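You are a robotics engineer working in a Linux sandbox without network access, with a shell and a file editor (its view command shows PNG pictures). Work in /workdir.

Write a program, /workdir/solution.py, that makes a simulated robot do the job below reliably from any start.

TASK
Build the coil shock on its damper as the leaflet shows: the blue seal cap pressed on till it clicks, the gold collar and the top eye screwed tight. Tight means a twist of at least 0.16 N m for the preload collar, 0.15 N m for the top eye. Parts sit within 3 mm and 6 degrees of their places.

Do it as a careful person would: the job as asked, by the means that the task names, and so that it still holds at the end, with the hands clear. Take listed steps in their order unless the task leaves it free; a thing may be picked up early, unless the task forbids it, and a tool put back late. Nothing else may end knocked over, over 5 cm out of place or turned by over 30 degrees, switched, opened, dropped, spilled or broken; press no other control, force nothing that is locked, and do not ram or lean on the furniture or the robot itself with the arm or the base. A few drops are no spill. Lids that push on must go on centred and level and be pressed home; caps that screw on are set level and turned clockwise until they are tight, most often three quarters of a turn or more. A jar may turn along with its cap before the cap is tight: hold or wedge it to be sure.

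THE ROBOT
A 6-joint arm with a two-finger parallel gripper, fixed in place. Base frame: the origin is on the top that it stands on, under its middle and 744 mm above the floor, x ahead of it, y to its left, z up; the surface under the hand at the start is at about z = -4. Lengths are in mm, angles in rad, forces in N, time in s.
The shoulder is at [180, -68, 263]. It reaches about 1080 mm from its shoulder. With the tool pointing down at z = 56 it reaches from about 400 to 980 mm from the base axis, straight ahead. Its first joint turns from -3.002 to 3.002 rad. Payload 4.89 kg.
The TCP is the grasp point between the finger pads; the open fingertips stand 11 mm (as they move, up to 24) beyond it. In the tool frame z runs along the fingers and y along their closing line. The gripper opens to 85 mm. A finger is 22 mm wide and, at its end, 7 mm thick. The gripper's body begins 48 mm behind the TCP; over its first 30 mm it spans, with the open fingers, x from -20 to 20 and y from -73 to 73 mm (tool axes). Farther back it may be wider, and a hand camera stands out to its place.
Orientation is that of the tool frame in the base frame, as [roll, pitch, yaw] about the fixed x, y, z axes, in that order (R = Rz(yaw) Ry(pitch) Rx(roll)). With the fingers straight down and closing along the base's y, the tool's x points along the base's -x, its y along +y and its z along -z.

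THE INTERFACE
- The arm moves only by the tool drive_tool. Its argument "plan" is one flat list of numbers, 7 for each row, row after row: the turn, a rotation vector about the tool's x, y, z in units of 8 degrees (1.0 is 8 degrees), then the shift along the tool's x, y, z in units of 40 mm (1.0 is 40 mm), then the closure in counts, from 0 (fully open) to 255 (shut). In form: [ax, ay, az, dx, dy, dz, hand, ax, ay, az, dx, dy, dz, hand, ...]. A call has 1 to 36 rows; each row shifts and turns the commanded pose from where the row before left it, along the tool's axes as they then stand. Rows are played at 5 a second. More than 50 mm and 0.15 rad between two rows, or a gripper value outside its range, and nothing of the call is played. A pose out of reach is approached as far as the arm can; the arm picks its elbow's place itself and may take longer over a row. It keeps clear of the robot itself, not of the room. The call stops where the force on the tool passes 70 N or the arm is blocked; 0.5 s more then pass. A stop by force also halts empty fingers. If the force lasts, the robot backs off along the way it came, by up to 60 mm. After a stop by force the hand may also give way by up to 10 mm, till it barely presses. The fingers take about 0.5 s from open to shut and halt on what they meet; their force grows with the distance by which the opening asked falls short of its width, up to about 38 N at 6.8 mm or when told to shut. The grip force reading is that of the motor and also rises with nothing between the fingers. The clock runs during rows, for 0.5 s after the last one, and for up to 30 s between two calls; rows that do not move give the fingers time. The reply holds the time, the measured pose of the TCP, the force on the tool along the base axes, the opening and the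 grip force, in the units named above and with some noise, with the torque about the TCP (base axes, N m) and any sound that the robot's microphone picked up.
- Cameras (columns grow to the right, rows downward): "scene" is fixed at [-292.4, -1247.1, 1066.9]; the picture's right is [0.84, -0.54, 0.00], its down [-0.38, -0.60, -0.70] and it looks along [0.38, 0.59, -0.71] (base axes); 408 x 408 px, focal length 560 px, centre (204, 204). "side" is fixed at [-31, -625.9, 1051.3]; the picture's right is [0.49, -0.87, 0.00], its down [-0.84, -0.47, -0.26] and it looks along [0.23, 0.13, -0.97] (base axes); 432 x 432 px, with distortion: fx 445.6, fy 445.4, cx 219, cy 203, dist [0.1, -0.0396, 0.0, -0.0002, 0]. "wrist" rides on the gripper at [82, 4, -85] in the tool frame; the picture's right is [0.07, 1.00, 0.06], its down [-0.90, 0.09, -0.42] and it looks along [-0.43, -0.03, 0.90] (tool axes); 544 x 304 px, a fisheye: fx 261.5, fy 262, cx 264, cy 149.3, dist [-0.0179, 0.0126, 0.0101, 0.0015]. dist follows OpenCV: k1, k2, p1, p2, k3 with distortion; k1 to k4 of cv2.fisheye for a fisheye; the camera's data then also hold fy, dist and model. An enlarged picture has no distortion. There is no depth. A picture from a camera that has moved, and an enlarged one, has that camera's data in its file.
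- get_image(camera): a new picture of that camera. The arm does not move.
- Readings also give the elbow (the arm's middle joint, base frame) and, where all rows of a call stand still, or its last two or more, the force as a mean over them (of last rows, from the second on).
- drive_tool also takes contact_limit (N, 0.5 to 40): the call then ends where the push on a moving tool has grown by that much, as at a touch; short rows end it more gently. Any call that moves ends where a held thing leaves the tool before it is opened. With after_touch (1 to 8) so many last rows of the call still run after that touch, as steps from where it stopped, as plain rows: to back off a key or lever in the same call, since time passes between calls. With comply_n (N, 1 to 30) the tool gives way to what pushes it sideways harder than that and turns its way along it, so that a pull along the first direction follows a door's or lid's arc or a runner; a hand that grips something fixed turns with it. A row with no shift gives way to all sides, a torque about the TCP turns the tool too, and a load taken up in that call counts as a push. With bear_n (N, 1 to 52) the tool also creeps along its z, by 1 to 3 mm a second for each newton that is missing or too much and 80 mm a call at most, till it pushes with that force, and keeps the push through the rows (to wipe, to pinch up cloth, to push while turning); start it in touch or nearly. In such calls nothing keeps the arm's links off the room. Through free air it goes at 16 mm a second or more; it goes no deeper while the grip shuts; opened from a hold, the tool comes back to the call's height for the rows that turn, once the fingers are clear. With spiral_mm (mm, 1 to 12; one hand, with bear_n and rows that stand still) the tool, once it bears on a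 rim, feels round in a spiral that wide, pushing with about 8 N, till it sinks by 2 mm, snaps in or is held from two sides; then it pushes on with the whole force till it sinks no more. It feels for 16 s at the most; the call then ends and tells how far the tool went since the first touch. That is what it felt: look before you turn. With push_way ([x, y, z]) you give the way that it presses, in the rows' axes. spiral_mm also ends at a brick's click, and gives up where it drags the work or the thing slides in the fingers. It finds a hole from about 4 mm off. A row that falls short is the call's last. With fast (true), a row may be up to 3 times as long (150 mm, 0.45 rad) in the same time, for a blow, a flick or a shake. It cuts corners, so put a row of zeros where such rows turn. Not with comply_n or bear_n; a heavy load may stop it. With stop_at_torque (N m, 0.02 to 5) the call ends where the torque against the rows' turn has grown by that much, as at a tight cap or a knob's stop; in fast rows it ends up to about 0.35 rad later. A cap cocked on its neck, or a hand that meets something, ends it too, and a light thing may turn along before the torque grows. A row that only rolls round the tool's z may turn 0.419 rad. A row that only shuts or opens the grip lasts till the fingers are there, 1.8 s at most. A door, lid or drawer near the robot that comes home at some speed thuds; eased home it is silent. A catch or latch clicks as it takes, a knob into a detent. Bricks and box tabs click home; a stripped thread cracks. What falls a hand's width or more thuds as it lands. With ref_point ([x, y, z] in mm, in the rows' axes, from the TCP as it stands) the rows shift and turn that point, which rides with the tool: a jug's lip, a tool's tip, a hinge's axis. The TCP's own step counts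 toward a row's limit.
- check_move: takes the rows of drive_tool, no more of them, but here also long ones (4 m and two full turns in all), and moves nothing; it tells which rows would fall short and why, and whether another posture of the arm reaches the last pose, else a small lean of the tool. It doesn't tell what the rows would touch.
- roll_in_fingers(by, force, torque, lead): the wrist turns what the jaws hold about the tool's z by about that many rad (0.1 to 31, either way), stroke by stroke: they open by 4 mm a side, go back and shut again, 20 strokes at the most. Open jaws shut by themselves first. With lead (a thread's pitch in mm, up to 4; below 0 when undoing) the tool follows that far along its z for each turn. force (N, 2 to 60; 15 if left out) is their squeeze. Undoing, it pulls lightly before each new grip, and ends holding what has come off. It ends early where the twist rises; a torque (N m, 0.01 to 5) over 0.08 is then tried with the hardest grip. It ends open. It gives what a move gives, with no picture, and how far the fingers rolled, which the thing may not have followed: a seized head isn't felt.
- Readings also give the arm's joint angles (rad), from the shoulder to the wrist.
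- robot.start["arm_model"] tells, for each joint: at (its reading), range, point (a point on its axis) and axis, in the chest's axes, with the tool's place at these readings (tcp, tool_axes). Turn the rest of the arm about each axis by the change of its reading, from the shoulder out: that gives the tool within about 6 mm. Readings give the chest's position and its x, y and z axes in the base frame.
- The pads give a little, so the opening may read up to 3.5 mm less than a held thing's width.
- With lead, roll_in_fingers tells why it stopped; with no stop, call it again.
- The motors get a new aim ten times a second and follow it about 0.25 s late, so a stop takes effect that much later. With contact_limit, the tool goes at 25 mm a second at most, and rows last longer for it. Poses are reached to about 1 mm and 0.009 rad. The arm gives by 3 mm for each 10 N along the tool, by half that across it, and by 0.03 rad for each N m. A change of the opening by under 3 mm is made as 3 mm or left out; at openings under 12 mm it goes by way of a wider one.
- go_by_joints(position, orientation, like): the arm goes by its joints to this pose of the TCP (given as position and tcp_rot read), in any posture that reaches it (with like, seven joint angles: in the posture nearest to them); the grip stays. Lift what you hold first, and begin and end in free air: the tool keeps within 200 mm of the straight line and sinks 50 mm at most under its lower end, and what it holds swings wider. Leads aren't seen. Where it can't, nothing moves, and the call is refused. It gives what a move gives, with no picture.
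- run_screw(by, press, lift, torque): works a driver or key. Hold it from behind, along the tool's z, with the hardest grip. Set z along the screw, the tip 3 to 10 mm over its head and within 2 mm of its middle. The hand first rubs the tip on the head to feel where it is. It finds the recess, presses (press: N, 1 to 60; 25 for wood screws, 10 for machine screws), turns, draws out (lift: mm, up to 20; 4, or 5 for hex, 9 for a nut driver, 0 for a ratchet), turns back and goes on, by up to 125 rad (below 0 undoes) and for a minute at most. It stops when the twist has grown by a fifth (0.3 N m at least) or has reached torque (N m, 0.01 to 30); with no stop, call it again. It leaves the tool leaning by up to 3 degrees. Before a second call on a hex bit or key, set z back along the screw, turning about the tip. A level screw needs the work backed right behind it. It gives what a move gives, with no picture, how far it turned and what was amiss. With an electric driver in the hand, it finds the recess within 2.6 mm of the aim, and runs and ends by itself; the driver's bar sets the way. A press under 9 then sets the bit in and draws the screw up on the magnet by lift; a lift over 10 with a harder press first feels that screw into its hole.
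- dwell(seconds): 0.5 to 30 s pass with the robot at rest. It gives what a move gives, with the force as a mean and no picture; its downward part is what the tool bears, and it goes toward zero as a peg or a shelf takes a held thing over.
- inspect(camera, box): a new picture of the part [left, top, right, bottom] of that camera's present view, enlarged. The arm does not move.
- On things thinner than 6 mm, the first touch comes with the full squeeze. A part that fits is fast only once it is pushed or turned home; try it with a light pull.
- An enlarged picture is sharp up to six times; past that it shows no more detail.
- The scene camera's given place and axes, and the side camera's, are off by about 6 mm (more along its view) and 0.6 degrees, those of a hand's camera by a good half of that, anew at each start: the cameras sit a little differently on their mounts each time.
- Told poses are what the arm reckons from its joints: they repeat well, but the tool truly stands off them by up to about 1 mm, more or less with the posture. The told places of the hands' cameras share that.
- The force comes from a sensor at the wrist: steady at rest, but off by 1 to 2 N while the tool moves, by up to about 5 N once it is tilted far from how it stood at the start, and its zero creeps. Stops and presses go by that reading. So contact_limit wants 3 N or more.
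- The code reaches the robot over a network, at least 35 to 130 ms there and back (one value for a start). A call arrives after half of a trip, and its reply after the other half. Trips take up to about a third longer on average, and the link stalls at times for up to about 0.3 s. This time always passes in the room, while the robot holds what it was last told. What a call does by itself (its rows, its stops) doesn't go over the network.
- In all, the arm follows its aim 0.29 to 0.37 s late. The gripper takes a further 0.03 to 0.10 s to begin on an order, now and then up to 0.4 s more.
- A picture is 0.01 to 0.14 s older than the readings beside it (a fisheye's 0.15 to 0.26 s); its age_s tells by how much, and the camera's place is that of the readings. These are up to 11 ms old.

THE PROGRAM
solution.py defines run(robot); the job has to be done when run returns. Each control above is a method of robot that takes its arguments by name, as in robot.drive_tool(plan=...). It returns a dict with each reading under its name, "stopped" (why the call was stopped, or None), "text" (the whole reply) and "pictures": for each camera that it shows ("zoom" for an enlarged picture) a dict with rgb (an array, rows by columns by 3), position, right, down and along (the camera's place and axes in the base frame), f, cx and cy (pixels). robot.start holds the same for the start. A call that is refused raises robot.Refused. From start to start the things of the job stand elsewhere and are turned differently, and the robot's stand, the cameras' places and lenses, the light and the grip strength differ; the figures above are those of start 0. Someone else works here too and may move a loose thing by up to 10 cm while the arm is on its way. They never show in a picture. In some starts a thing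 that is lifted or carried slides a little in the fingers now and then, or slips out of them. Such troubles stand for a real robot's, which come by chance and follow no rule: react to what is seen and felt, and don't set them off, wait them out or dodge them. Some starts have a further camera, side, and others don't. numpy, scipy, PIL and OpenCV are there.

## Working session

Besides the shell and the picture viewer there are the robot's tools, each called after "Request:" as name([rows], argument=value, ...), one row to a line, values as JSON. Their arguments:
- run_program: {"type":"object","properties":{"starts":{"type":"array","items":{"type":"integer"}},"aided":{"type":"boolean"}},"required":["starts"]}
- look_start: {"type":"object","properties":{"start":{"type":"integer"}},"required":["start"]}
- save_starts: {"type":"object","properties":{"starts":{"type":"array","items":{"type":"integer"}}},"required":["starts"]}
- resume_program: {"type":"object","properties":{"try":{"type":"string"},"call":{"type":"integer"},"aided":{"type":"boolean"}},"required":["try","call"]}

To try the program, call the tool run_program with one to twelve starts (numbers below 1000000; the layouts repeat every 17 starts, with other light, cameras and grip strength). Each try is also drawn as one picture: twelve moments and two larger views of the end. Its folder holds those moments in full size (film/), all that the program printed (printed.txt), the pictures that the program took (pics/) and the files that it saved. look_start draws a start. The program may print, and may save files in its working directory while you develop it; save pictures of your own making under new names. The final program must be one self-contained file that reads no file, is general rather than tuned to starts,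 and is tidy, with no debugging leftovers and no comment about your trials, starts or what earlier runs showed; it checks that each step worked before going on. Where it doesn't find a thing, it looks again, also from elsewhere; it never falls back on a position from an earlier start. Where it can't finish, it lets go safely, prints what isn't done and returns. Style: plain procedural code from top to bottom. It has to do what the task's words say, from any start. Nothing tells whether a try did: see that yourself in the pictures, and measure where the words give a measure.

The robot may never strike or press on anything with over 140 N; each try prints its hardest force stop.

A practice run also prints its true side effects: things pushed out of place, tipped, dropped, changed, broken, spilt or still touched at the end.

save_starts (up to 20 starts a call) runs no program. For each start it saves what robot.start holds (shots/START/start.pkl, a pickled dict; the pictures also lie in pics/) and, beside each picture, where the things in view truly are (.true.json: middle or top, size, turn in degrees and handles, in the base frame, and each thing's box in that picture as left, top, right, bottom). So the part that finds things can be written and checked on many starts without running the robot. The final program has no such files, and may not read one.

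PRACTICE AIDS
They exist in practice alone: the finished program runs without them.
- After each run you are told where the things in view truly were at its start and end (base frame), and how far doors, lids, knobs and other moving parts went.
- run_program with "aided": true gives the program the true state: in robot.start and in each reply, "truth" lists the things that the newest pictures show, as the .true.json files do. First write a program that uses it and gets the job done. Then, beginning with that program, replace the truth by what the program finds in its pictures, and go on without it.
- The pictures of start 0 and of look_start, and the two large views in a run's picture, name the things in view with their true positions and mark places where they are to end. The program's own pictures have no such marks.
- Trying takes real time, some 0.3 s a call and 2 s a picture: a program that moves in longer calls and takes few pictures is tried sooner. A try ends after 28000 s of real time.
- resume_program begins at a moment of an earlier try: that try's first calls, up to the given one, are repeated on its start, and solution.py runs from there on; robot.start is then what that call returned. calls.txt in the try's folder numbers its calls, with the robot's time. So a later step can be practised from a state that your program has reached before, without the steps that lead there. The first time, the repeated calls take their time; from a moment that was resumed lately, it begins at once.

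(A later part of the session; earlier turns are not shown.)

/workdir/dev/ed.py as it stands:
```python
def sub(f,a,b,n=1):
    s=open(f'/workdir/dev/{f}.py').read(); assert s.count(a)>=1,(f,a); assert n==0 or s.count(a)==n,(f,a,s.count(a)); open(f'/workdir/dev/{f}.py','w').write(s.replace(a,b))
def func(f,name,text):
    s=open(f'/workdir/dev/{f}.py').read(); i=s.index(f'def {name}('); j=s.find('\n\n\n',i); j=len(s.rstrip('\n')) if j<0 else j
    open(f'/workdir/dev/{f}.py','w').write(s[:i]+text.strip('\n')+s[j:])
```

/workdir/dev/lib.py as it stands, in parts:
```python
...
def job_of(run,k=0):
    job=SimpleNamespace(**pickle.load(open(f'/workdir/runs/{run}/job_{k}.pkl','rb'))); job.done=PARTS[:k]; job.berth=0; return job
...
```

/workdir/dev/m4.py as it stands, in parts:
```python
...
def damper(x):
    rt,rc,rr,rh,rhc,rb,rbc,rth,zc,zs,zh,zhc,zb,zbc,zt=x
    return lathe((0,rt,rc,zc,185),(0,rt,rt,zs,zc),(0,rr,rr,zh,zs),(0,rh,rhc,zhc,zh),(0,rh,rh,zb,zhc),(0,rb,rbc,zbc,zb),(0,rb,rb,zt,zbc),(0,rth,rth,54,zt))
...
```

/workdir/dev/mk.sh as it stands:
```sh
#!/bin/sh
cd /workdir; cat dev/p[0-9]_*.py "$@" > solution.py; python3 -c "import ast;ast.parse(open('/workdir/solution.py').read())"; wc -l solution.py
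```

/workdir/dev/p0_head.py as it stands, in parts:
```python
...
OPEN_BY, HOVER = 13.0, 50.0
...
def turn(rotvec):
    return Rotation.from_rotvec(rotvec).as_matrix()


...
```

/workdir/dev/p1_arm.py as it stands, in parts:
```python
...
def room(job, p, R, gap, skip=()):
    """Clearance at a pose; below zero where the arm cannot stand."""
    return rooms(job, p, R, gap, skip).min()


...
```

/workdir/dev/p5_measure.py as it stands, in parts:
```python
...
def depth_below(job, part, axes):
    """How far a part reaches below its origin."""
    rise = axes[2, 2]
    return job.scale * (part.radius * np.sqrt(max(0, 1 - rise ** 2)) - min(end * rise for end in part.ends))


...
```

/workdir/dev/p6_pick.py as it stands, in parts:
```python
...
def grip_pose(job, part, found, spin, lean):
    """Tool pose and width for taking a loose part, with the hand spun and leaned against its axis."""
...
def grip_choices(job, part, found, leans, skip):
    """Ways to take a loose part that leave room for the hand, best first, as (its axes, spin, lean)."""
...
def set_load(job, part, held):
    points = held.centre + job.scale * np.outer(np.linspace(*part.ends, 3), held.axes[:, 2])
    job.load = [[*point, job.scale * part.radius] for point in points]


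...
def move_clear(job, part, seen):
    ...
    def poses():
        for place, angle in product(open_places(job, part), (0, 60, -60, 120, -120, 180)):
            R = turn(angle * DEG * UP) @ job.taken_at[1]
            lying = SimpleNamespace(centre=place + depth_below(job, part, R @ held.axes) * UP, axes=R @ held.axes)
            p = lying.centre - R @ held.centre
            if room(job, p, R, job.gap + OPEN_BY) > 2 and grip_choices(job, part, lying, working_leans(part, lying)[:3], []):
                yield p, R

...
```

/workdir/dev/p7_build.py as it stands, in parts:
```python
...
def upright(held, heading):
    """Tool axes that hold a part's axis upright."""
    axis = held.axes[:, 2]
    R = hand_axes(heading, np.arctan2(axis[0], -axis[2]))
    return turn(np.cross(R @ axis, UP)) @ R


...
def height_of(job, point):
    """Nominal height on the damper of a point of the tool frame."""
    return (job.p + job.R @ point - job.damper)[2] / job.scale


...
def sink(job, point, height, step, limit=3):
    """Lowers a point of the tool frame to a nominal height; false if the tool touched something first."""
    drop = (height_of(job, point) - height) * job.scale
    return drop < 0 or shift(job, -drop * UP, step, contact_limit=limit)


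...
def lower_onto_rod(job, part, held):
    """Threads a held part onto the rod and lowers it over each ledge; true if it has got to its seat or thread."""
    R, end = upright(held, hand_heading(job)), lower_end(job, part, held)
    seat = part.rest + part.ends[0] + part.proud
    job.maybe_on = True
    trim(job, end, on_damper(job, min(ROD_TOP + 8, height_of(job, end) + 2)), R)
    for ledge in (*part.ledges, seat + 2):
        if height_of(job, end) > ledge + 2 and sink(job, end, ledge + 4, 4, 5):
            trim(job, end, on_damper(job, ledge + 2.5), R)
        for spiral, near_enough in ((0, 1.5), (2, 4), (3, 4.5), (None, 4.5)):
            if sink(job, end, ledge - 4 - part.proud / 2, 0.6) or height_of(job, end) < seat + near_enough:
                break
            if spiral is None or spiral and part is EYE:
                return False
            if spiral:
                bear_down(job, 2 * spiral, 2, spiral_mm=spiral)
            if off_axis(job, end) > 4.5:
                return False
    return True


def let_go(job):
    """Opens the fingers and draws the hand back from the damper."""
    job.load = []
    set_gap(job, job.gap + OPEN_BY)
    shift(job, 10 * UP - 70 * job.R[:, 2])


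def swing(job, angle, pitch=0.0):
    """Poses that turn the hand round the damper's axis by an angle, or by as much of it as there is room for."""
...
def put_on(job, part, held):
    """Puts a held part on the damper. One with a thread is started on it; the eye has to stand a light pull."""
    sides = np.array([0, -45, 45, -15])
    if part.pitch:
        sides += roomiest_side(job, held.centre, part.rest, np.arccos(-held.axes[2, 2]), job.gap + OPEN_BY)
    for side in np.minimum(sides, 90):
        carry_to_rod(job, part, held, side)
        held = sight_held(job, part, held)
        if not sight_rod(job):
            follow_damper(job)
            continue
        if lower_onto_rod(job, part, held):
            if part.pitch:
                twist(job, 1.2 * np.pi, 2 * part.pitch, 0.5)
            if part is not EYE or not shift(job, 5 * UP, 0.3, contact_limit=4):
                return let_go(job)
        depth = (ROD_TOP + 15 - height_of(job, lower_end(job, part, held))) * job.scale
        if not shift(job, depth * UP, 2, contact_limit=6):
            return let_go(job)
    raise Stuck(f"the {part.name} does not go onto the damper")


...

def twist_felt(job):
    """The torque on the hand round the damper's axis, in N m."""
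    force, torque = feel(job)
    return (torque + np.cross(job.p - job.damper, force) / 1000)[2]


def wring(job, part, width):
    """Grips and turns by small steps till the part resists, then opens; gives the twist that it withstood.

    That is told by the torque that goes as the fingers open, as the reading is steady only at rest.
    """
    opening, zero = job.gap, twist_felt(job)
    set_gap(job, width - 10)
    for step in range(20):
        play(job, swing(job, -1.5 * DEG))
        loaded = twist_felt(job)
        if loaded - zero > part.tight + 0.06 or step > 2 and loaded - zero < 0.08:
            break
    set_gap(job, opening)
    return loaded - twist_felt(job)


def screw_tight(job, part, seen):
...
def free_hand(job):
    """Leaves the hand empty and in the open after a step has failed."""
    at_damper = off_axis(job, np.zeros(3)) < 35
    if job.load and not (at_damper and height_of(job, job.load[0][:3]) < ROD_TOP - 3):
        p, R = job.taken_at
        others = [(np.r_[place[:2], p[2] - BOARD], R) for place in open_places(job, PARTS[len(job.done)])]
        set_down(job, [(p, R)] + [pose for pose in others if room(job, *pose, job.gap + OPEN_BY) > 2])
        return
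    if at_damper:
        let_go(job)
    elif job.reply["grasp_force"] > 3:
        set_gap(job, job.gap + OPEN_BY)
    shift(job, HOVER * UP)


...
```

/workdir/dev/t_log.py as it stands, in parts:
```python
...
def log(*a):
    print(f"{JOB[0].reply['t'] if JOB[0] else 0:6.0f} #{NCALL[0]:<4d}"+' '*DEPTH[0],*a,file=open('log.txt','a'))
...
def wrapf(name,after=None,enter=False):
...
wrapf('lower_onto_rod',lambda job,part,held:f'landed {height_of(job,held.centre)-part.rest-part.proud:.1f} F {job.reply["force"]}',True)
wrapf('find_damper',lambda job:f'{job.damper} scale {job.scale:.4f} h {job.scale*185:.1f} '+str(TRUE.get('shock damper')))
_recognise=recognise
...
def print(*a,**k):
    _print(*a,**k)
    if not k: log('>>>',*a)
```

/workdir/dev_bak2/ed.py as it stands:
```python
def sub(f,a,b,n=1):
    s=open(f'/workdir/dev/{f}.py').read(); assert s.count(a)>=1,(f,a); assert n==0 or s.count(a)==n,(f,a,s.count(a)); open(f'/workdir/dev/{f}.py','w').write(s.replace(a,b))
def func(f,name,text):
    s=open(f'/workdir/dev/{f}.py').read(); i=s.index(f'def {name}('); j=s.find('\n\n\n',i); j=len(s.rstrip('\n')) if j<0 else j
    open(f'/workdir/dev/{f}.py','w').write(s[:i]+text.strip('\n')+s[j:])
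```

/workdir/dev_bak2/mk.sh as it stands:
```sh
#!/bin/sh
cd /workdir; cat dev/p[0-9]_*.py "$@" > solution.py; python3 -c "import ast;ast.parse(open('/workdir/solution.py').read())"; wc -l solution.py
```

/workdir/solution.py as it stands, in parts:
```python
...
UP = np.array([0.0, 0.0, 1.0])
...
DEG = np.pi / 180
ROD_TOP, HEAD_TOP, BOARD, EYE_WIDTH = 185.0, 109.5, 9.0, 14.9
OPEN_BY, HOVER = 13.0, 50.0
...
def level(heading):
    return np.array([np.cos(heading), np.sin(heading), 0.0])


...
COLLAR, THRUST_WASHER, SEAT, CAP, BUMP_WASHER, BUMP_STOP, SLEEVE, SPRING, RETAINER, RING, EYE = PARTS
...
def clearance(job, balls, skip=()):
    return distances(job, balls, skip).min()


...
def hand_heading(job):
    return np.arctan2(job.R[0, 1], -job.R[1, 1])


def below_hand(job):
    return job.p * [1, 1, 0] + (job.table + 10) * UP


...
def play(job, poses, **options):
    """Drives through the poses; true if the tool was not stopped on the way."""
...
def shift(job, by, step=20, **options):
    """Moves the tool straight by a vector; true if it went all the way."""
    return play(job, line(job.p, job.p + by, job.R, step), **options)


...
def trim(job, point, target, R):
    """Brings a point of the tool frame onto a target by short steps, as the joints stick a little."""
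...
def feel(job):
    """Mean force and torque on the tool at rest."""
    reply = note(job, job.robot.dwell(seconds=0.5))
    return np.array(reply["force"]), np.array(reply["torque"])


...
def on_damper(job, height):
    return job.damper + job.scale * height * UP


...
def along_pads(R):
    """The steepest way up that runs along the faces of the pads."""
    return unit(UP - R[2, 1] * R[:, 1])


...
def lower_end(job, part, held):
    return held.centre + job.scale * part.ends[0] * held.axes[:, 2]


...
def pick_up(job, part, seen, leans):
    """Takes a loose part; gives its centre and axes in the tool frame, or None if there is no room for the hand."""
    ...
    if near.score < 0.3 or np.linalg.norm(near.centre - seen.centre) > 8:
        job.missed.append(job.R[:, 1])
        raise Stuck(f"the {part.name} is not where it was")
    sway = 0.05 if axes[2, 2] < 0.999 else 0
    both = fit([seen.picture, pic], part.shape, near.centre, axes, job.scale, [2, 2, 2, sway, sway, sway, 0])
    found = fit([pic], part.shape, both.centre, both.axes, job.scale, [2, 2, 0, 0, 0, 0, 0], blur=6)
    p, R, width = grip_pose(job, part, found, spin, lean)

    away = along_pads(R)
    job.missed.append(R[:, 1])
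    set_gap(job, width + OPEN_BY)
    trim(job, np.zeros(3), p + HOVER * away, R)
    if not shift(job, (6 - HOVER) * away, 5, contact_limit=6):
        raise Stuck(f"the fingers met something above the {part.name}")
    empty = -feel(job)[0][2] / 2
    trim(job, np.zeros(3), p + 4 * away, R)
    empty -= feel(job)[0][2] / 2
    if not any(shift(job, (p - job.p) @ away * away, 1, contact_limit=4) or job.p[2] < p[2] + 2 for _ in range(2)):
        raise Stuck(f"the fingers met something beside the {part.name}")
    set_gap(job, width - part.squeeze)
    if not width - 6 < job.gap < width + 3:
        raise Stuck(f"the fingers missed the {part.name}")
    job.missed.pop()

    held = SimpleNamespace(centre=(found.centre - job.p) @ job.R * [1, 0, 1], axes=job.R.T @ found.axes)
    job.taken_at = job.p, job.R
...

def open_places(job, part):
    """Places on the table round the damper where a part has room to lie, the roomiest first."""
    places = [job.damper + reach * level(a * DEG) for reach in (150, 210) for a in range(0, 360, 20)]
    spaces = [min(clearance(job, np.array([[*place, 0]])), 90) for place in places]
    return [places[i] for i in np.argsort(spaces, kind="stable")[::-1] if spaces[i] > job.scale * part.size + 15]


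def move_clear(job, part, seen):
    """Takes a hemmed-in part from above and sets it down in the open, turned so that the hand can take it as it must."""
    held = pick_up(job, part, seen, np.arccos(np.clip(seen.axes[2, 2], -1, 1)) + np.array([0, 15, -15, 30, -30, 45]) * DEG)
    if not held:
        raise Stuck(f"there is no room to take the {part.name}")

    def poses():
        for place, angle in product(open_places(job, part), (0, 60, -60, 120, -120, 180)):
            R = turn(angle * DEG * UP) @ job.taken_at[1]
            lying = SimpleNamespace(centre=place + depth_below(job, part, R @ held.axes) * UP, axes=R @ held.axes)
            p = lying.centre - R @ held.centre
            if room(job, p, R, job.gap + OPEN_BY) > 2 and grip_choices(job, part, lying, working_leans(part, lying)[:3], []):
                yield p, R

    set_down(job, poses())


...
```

```bash
cd /workdir; awk '/INSTALL 10/{f=1} f' runs/033_start45/log.txt > /tmp/l; grep -v " is \| mark \| fit \|{$" /tmp/l | sed 's/  */ /g' | cut -c1-200 | head -50; ls runs/033_start45/film
```

```text
 1172 #779 === INSTALL 10 top eye real 1571 cpu 103
 1176 #782 } examine -> <[ 499.7 -451.2 6.1] ax[0.78, 0.55, -0.31] score=0.81 merit=0.92 f125> TRUE [495.0, -454.0, 9.0] yaw 132.0 tilt 108
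 1176 #782 hover top eye <[ 499.7 -451.2 6.1] ax[0.78, 0.55, -0.31] score=0.81 merit=0.92 f125> .. -> None head -26 lean 42 gap 84.6
 1176 #782 } pick_up -> None head -26 lean 42 gap 84.6
 1180 #784 hover top eye <[ 499.7 -451.2 6.1] ax[0.78, 0.55, -0.31] score=0.81 merit=0.92 f125> .. -> [.. 0.00 2.67] head -92 lean 44 gap 84.6
 1196 #796 } pick_up -> <[-9.1 -0. 22.1] ax[0.45, 0.0, 0.89]> head -90 lean 43 gap 26.5
 1208 #802 set_down <generator object move_clear.<locals>.poses at 0x7fdf92adcd50> -> True 
 1208 #802 } move_clear -> None head -8 lean 43 gap 39.4
 1213 #807 } examine -> None TRUE [295.0, -546.0, 4.0] yaw -179.0 tilt 98
 1224 #817 } examine -> <[ 295.8 -541.3 4. ] ax[-0.02, 0.99, -0.16] score=0.87 merit=0.97 f127> TRUE [295.0, -546.0, 4.0] yaw -179.0 tilt 98
 1224 #817 } search -> <[ 295.8 -541.3 4. ] ax[-0.02, 0.99, -0.16] score=0.87 merit=0.97 f127> head 26 lean 42 gap 85.0
 1229 #819 hover top eye <[ 295.8 -541.3 4. ] ax[-0.02, 0.99, -0.16] score=0.87 merit=0.97 f127> .. -> [.. 0.00 1.05] head -23 lean -39 gap 85.0
 1236 #824 ! stopped in row 9: the force on the tool changed by as much as was asked; the commanded pos [ 296.3 -533.8 30.6] [-0.2, 0.1, 1.3] 38.6
 1236 #824 >>> Trouble: the fingers met something above the top eye.
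 1238 #825 } free_hand -> None head -23 lean -39 gap 38.6
 1238 #825 == again 10 top eye real 1624 cpu 109
 1244 #830 } examine -> <[ 295.1 -540.5 2.5] ax[-0.03, 0.99, -0.14] score=0.86 merit=0.98 f129> TRUE [295.0, -546.0, 4.0] yaw -179.0 tilt 98
 1249 #832 hover top eye <[ 295.1 -540.5 2.5] ax[-0.03, 0.99, -0.14] score=0.86 merit=0.98 f129> .. -> [.. 0.00 1.05] head -23 lean -38 gap 85.0
 1256 #837 ! stopped in row 9: the force on the tool changed by as much as was asked; the commanded pos [ 296. -533.8 29.9] [0.7, 0.2, 1.2] 39.8
 1256 #837 >>> Trouble: the fingers met something above the top eye.
 1257 #838 } free_hand -> None head -23 lean -39 gap 39.8
 1257 #838 == again 10 top eye real 1637 cpu 110
 1264 #843 } examine -> <[ 295.1 -540.8 2.6] ax[-0.03, 0.99, -0.15] score=0.86 merit=0.98 f131> TRUE [295.0, -546.0, 4.0] yaw -179.0 tilt 98
 1268 #845 hover top eye <[ 295.1 -540.8 2.6] ax[-0.03, 0.99, -0.15] score=0.86 merit=0.98 f131> .. -> [.. 0.00 1.05] head -23 lean -38 gap 85.0
 1279 #853 ! stopped in row 9: the force on the tool changed by as much as was asked; the commanded pos [ 296.5 -534. 30. ] [0.5, 0.8, 0.6] 39.4
 1279 #853 >>> Trouble: the fingers met something above the top eye.
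 1280 #854 } free_hand -> None head -23 lean -40 gap 39.4
 1280 #854 == again 10 top eye real 1652 cpu 111
 1287 #859 } examine -> <[ 295. -540.8 2.4] ax[-0.03, 0.99, -0.14] score=0.86 merit=0.98 f133> TRUE [295.0, -546.0, 4.0] yaw -179.0 tilt 98
 1292 #861 hover top eye <[ 295. -540.8 2.4] ax[-0.03, 0.99, -0.14] score=0.86 merit=0.98 f133> .. -> [.. 0.00 1.05] head -23 lean -38 gap 85.0
 1311 #877 ! stopped in row 4: the force on the tool changed by as much as was asked; the commanded pos [ 296.5 -533.3 29.8] [-0.1, 1.9, 2.9] 39.4
 1313 #878 ! stopped in row 4: the force on the tool changed by as much as was asked; the commanded pos [ 296.7 -533.3 30. ] [-0.3, -0.2, 1.7] 39.4
 1313 #878 >>> Trouble: the fingers met something beside the top eye.
 1314 #879 } free_hand -> None head -23 lean -40 gap 39.4
 1314 #879 == again 10 top eye real 1678 cpu 113
 1320 #884 } examine -> <[ 295.2 -540.5 2.1] ax[-0.03, 0.99, -0.14] score=0.87 merit=0.99 f135> TRUE [295.0, -546.0, 4.0] yaw -179.0 tilt 98
 1325 #886 hover top eye <[ 295.2 -540.5 2.1] ax[-0.03, 0.99, -0.14] score=0.87 merit=0.99 f135> .. -> [.. 0.00 1.05] head -23 lean -38 gap 84.6
 1334 #892 ! stopped in row 9: the force on the tool changed by as much as was asked; the commanded pos [ 296.2 -533.9 30.2] [-0.3, 0.0, 1.5] 38.6
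 1334 #892 >>> Trouble: the fingers met something above the top eye.
 1335 #893 } free_hand -> None head -23 lean -39 gap 38.6
 1335 #893 == again 10 top eye real 1695 cpu 114
 1341 #898 } examine -> <[ 295.1 -540.9 2.7] ax[-0.03, 0.99, -0.14] score=0.86 merit=0.98 f137> TRUE [295.0, -546.0, 4.0] yaw -179.0 tilt 98
 1346 #900 hover top eye <[ 295.1 -540.9 2.7] ax[-0.03, 0.99, -0.14] score=0.86 merit=0.98 f137> .. -> [.. 0.00 1.05] head -23 lean -38 gap 85.0
 1367 #917 ! stopped in row 4: the force on the tool changed by as much as was asked; the commanded pos [ 297.3 -533.8 29.4] [-0.1, 1.0, 3.7] 40.2
 1368 #918 ! stopped in row 4: the force on the tool changed by as much as was asked; the commanded pos [ 297.3 -533.7 29.5] [-0.7, 0.3, 2.4] 39.8
 1368 #918 >>> Trouble: the fingers met something beside the top eye.
 1370 #919 } free_hand -> None head -23 lean -40 gap 39.8
 1370 #919 == again 10 top eye real 1725 cpu 115
 1376 #924 } examine -> <[ 294.9 -540.8 2.4] ax[-0.03, 0.99, -0.14] score=0.85 merit=0.97 f139> TRUE [295.0, -546.0, 4.0] yaw -179.0 tilt 98
 1381 #926 hover top eye <[ 294.9 -540.8 2.4] ax[-0.03, 0.99, -0.14] score=0.85 merit=0.97 f139> .. -> [.. 0.00 1.05] head -23 lean -38 gap 85.0
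00_0s.png
01_43s.png
02_117s.png
03_178s.png
04_246s.png
05_378s.png
06_522s.png
07_800s.png
08_950s.png
09_1110s.png
10_1366s.png
11_1557s.png
```

View /workdir/runs/033_start45/film.png

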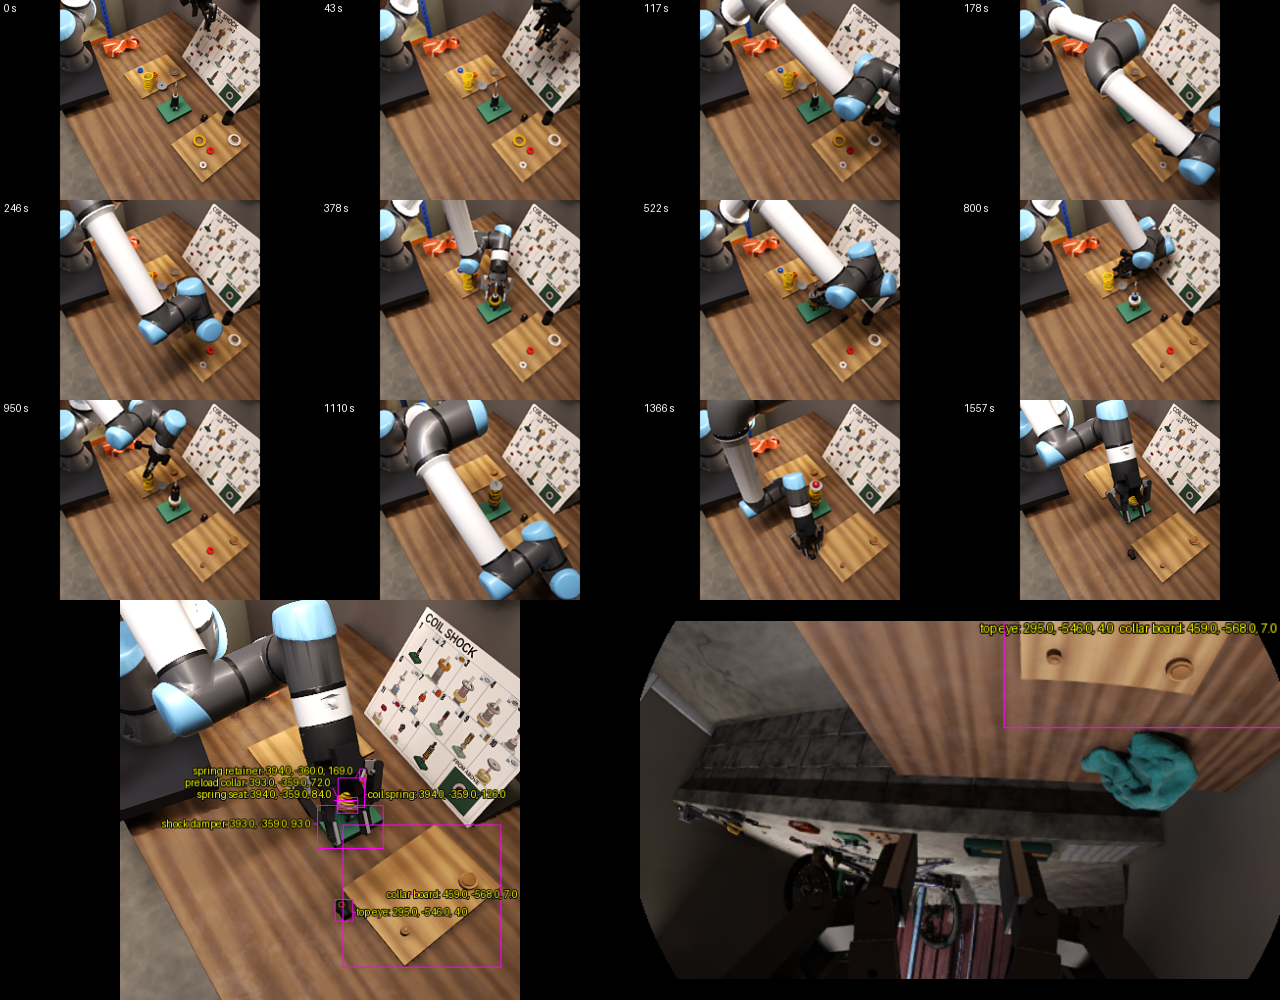

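```bash
cd /workdir; rm -rf dev_bak3; cp -r dev dev_bak3; cat > /tmp/e1.py <<'EOF'
exec(open('/workdir/dev/ed.py').read())
sub('p1_arm','''    return job.p * [1, 1, 0] + (job.table + 10) * UP''','''    return (job.p + 20 * job.R[:, 2]) * [1, 1, 0] + (job.table + 10) * UP''')
sub('p6_pick','''    away = along_pads(R)
    job.missed.append(R[:, 1])''','''    # A finger may land on a board or peg beside the part: after each miss a shallower grip will do.
    away, slack = along_pads(R), min(2 + 3 * len(job.missed), np.clip(0.7 * part.ends[1], 2, 8.5))
    job.missed.append(R[:, 1])''')
sub('p6_pick','(6 - HOVER) * away','(slack + 4 - HOVER) * away')
sub('p6_pick','p + 4 * away','p + (slack + 2) * away')
sub('p6_pick','job.p[2] < p[2] + 2 for','job.p[2] < p[2] + slack for')
func('p6_pick','open_places','''
def open_places(job, part):
    """Places where a part has room to lie, best first: where the fitted parts were, and round the damper."""
    places = [np.r_[job.places[fitted.name][:2], job.table] for fitted in job.done]
    places += [job.damper + reach * level(a * DEG) for reach in (150, 210) for a in range(0, 360, 20)]
    spaces = np.array([clearance(job, np.array([[*place, job.scale * part.size]])) for place in places])
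    return [places[i] for i in np.argsort(-np.minimum(spaces, 45), kind="stable") if spaces[i] > 15]
''')
sub('p6_pick','''    held = pick_up(job, part, seen, np.arccos(np.clip(seen.axes[2, 2], -1, 1)) + np.array([0, 15, -15, 30, -30, 45]) * DEG)
''','''    leans = np.arccos(np.clip(seen.axes[2, 2], -1, 1)) + np.array([0, 15, -15, 30, -30, 45]) * DEG
    held = pick_up(job, part, seen, np.outer(leans, [1, -1]).ravel())
''')
func('p7_build','twist','''
def twist_felt(job):
    """The torque on the hand round the damper's axis, in N m."""
    force, torque = feel(job)
    return (torque + np.cross(job.p - job.damper, force) / 1000)[2]


def twist(job, angle, pitch, limit):
    """Turns the gripped part clockwise; false if the torque grew by a limit on the way.

    The torque reading of a leaning hand drifts as it goes round, so that turns in short stretches.
    """
    poses, felt = swing(job, -angle, pitch), [twist_felt(job)] * 2
    rows = 36 if job.R[2, 2] < -0.99 else 6
    for i in range(0, len(poses), rows):
        if not play(job, poses[i:i + rows], stop_at_torque=limit):
            return False
        felt.append(twist_felt(job))
        if felt[-1] - min(felt[-2], felt[-3] + 0.12) > limit:
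            return False
    return True
''')
s=open('/workdir/dev/p7_build.py').read()
i=s.rindex('def twist_felt(job):'); j=s.index('def wring(')
open('/workdir/dev/p7_build.py','w').write(s[:i]+s[j:])
sub('p7_build','''            if spiral is None or spiral and part is EYE:''','''            if spiral is None:''')
sub('p7_build','''def let_go(job):''','''def land_eye(job, held):
    """Lowers the held eye onto the rod's tip, and feels round its first aim till the tip is in its bore; true if so."""
    heading, end = hand_heading(job), lower_end(job, EYE, held)
    R, seat = upright(held, heading), EYE.rest + EYE.ends[0] + EYE.proud

    def land(offset):
        shift(job, max(0, ROD_TOP + 3 - height_of(job, end)) * UP, 1)
        trim(job, end, on_damper(job, ROD_TOP + 3) + offset, R)
        for _ in range(2):
            if height_of(job, end) > seat + 1.5:
                sink(job, end, seat - 4.5, 0.6)
        return height_of(job, end) - seat

    job.maybe_on = True
    trim(job, end, on_damper(job, ROD_TOP + 8), R)
    offsets, heights = [0] + [1.5 * level(heading + a * DEG) for a in (0, 180, 60, 240, 120, 300)], []
    for offset in offsets:
        heights.append(land(offset))
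        if heights[-1] < max(2, max(heights) - 2):
            return True
    return land(offsets[np.argmin(heights)]) < 3.5


def let_go(job):''')
sub('p7_build','''        if lower_onto_rod(job, part, held):
            if part.pitch:''','''        if land_eye(job, held) if part is EYE else lower_onto_rod(job, part, held):
            if part.pitch:''')
sub('t_log','''wrapf('find_damper',''','''wrapf('land_eye',lambda job,held:f'landed {height_of(job,held.centre)-EYE.rest-EYE.proud:.1f} F {job.reply["force"]}',True)
wrapf('find_damper',''')
EOF
python3 /tmp/e1.py && dev/mk.sh dev/t_log.py && grep -n "^def twist\|^def wring\|^def land" solution.py
cat > /tmp/t1.py <<'EOF'
exec(open('/workdir/dev/lib.py').read())
job=job_of('033_start37',10); job.missed=[]
l=[x for x in open('/workdir/runs/033_start37/log.txt') if 'hover top eye' in x][0]; print(l)
EOF
python3 /tmp/t1.py; grep -n "INSTALL 10" runs/033_start{37,44,45,48}/log.txt
```

```text
1779 solution.py
1421:def land_eye(job, held):
1465:def twist_felt(job):
1471:def twist(job, angle, pitch, limit):
1538:def wring(job, part, width):
runs/033_start37/log.txt:453:  1078 #727  === INSTALL 10 top eye real 1480 cpu 94
runs/033_start44/log.txt:472:  1114 #757  === INSTALL 10 top eye real 1472 cpu 127
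runs/033_start45/log.txt:456:  1172 #779  === INSTALL 10 top eye real 1571 cpu 103
runs/033_start48/log.txt:445:   972 #688  === INSTALL 10 top eye real 1290 cpu 78Traceback (most recent call last):
  File "/tmp/t1.py", line 3, in <module>
    l=[x for x in open('/workdir/runs/033_start37/log.txt') if 'hover top eye' in x][0]; print(l)
      ~~~~~~~~~~~~~~~~~~~~~~~~~~~~~~~~~~~~~~~~~~~~~~~~~~~~~~~~~~~~~~~~~~~~~~~~~~~~~~^^^
IndexError: list index out of range
```

```bash
cd /workdir; sed -n 453,475p runs/033_start37/log.txt | cut -c1-220
```

```text
  1078 #727  === INSTALL 10 top eye real 1480 cpu 94
  1078 #727  examine  top eye [ 70.6 678.6  13.2] {
  1082 #730   is top eye <[ 71.6 678.2  13. ] ax[0.32, 0.93, -0.17] score=0.77 merit=0.80 f126>
  1082 #730   mark  top eye [ 71.6 678.2  13. ] .. -> None 
  1082 #730  } examine -> <[ 71.6 678.2  13. ] ax[0.32, 0.93, -0.17] score=0.77 merit=0.80 f126> TRUE [70.0, 674.0, 13.0] yaw 160.0 tilt 98
  1082 #730  pick_up  top eye <[ 71.6 678.2  13. ] ax[0.32, 0.93, -0.17] score=0.77 merit=0.80 f126> .. {
  1082 #730   hover  top eye <[ 71.6 678.2  13. ] ax[0.32, 0.93, -0.17] score=0.77 merit=0.80 f126> .. -> None head 53 lean 42 gap 85.1
  1082 #730  } pick_up -> None head 53 lean 42 gap 85.1
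  1082 #730  move_clear  top eye <[ 71.6 678.2  13. ] ax[0.32, 0.93, -0.17] score=0.77 merit=0.80 f126> {
  1082 #730   pick_up  top eye <[ 71.6 678.2  13. ] ax[0.32, 0.93, -0.17] score=0.77 merit=0.80 f126> .. {
  1082 #730    hover  top eye <[ 71.6 678.2  13. ] ax[0.32, 0.93, -0.17] score=0.77 merit=0.80 f126> .. -> None head 53 lean 42 gap 85.1
  1082 #730   } pick_up -> None head 53 lean 42 gap 85.1
  1082 #730  >>> Trouble: there is no room to take the top eye.
  1082 #730  free_hand  {
  1085 #731  } free_hand -> None head 53 lean 42 gap 85.1
  1085 #731  == again 10 top eye real 1486 cpu 95
  1085 #731  examine  top eye [ 71.6 678.2  13. ] {
  1086 #734   is top eye <[ 71.4 678.3  12.7] ax[0.34, 0.93, -0.17] score=0.77 merit=0.81 f127>
  1086 #734   mark  top eye [ 71.4 678.3  12.7] .. -> None 
  1086 #734  } examine -> <[ 71.4 678.3  12.7] ax[0.34, 0.93, -0.17] score=0.77 merit=0.81 f127> TRUE [70.0, 674.0, 13.0] yaw 160.0 tilt 98
  1086 #734  pick_up  top eye <[ 71.4 678.3  12.7] ax[0.34, 0.93, -0.17] score=0.77 merit=0.81 f127> .. {
  1086 #734   hover  top eye <[ 71.4 678.3  12.7] ax[0.34, 0.93, -0.17] score=0.77 merit=0.81 f127> .. -> None head 53 lean 42 gap 85.1
  1086 #734  } pick_up -> None head 53 lean 42 gap 85.1
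```

```bash
cd /workdir; cat > /tmp/t1.py <<'EOF'
exec(open('/workdir/dev/lib.py').read())
import time
for s in (37,45,44,48,66):
    job=job_of(f'033_start{s}',10); job.missed=[]; c=job.places['top eye']; out=''; t=time.time()
    for yaw in range(0,360,20):
        seen=SimpleNamespace(centre=c,axes=turn(UP*yaw*DEG)@turn([0,98*DEG,0]))
        job.load=[]
        if grip_choices(job,EYE,seen,EYE.leans,['top eye']): out+='.'; continue
        leans = np.arccos(np.clip(seen.axes[2, 2], -1, 1)) + np.array([0, 15, -15, 30, -30, 45]) * DEG
        ch=grip_choices(job,EYE,seen,np.outer(leans,[1,-1]).ravel(),['top eye'])
        if not ch: out+='X'; continue
        axes,spin,lean=ch[0]; p,R,w=grip_pose(job,EYE,seen,spin,lean)
        held=SimpleNamespace(centre=(c-p)@R,axes=R.T@axes); job.gap=w; job.posts.pop('top eye',None); set_load(job,EYE,held)
        ok='P'
        for n,(place,angle) in enumerate(product(open_places(job,EYE),(0,60,-60,120,-120,180))):
            R2=turn(angle*DEG*UP)@R
            lying=SimpleNamespace(centre=place+depth_below(job,EYE,R2@held.axes)*UP,axes=R2@held.axes)
            if room(job,lying.centre-R2@held.centre,R2,w+OPEN_BY)>2 and grip_choices(job,EYE,lying,EYE.leans[:3],[]): ok=f'[{lean/DEG:.0f} {n//6} {angle}]'; break
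        out+=ok
    print(s,out,f'{time.time()-t:.0f}s')
EOF
python3 /tmp/t1.py
```

```text
37 ....[-98 0 0]............. 0s
45 ...............[-98 0 60].. 0s
44 ..............[-98 1 0][-98 1 60].. 0s
48 .............[-98 0 0].... 0s
66 ...............[-98 0 0].. 0s
```

```bash
cd /workdir; cat > /tmp/e2.py <<'EOF'
exec(open('/workdir/dev/ed.py').read())
sub('p6_pick','(0, 60, -60, 120, -120, 180)','(60, -60, 120, -120, 180, 0)')
EOF
python3 /tmp/e2.py && dev/mk.sh dev/t_log.py
```

```text
1779 solution.py
```

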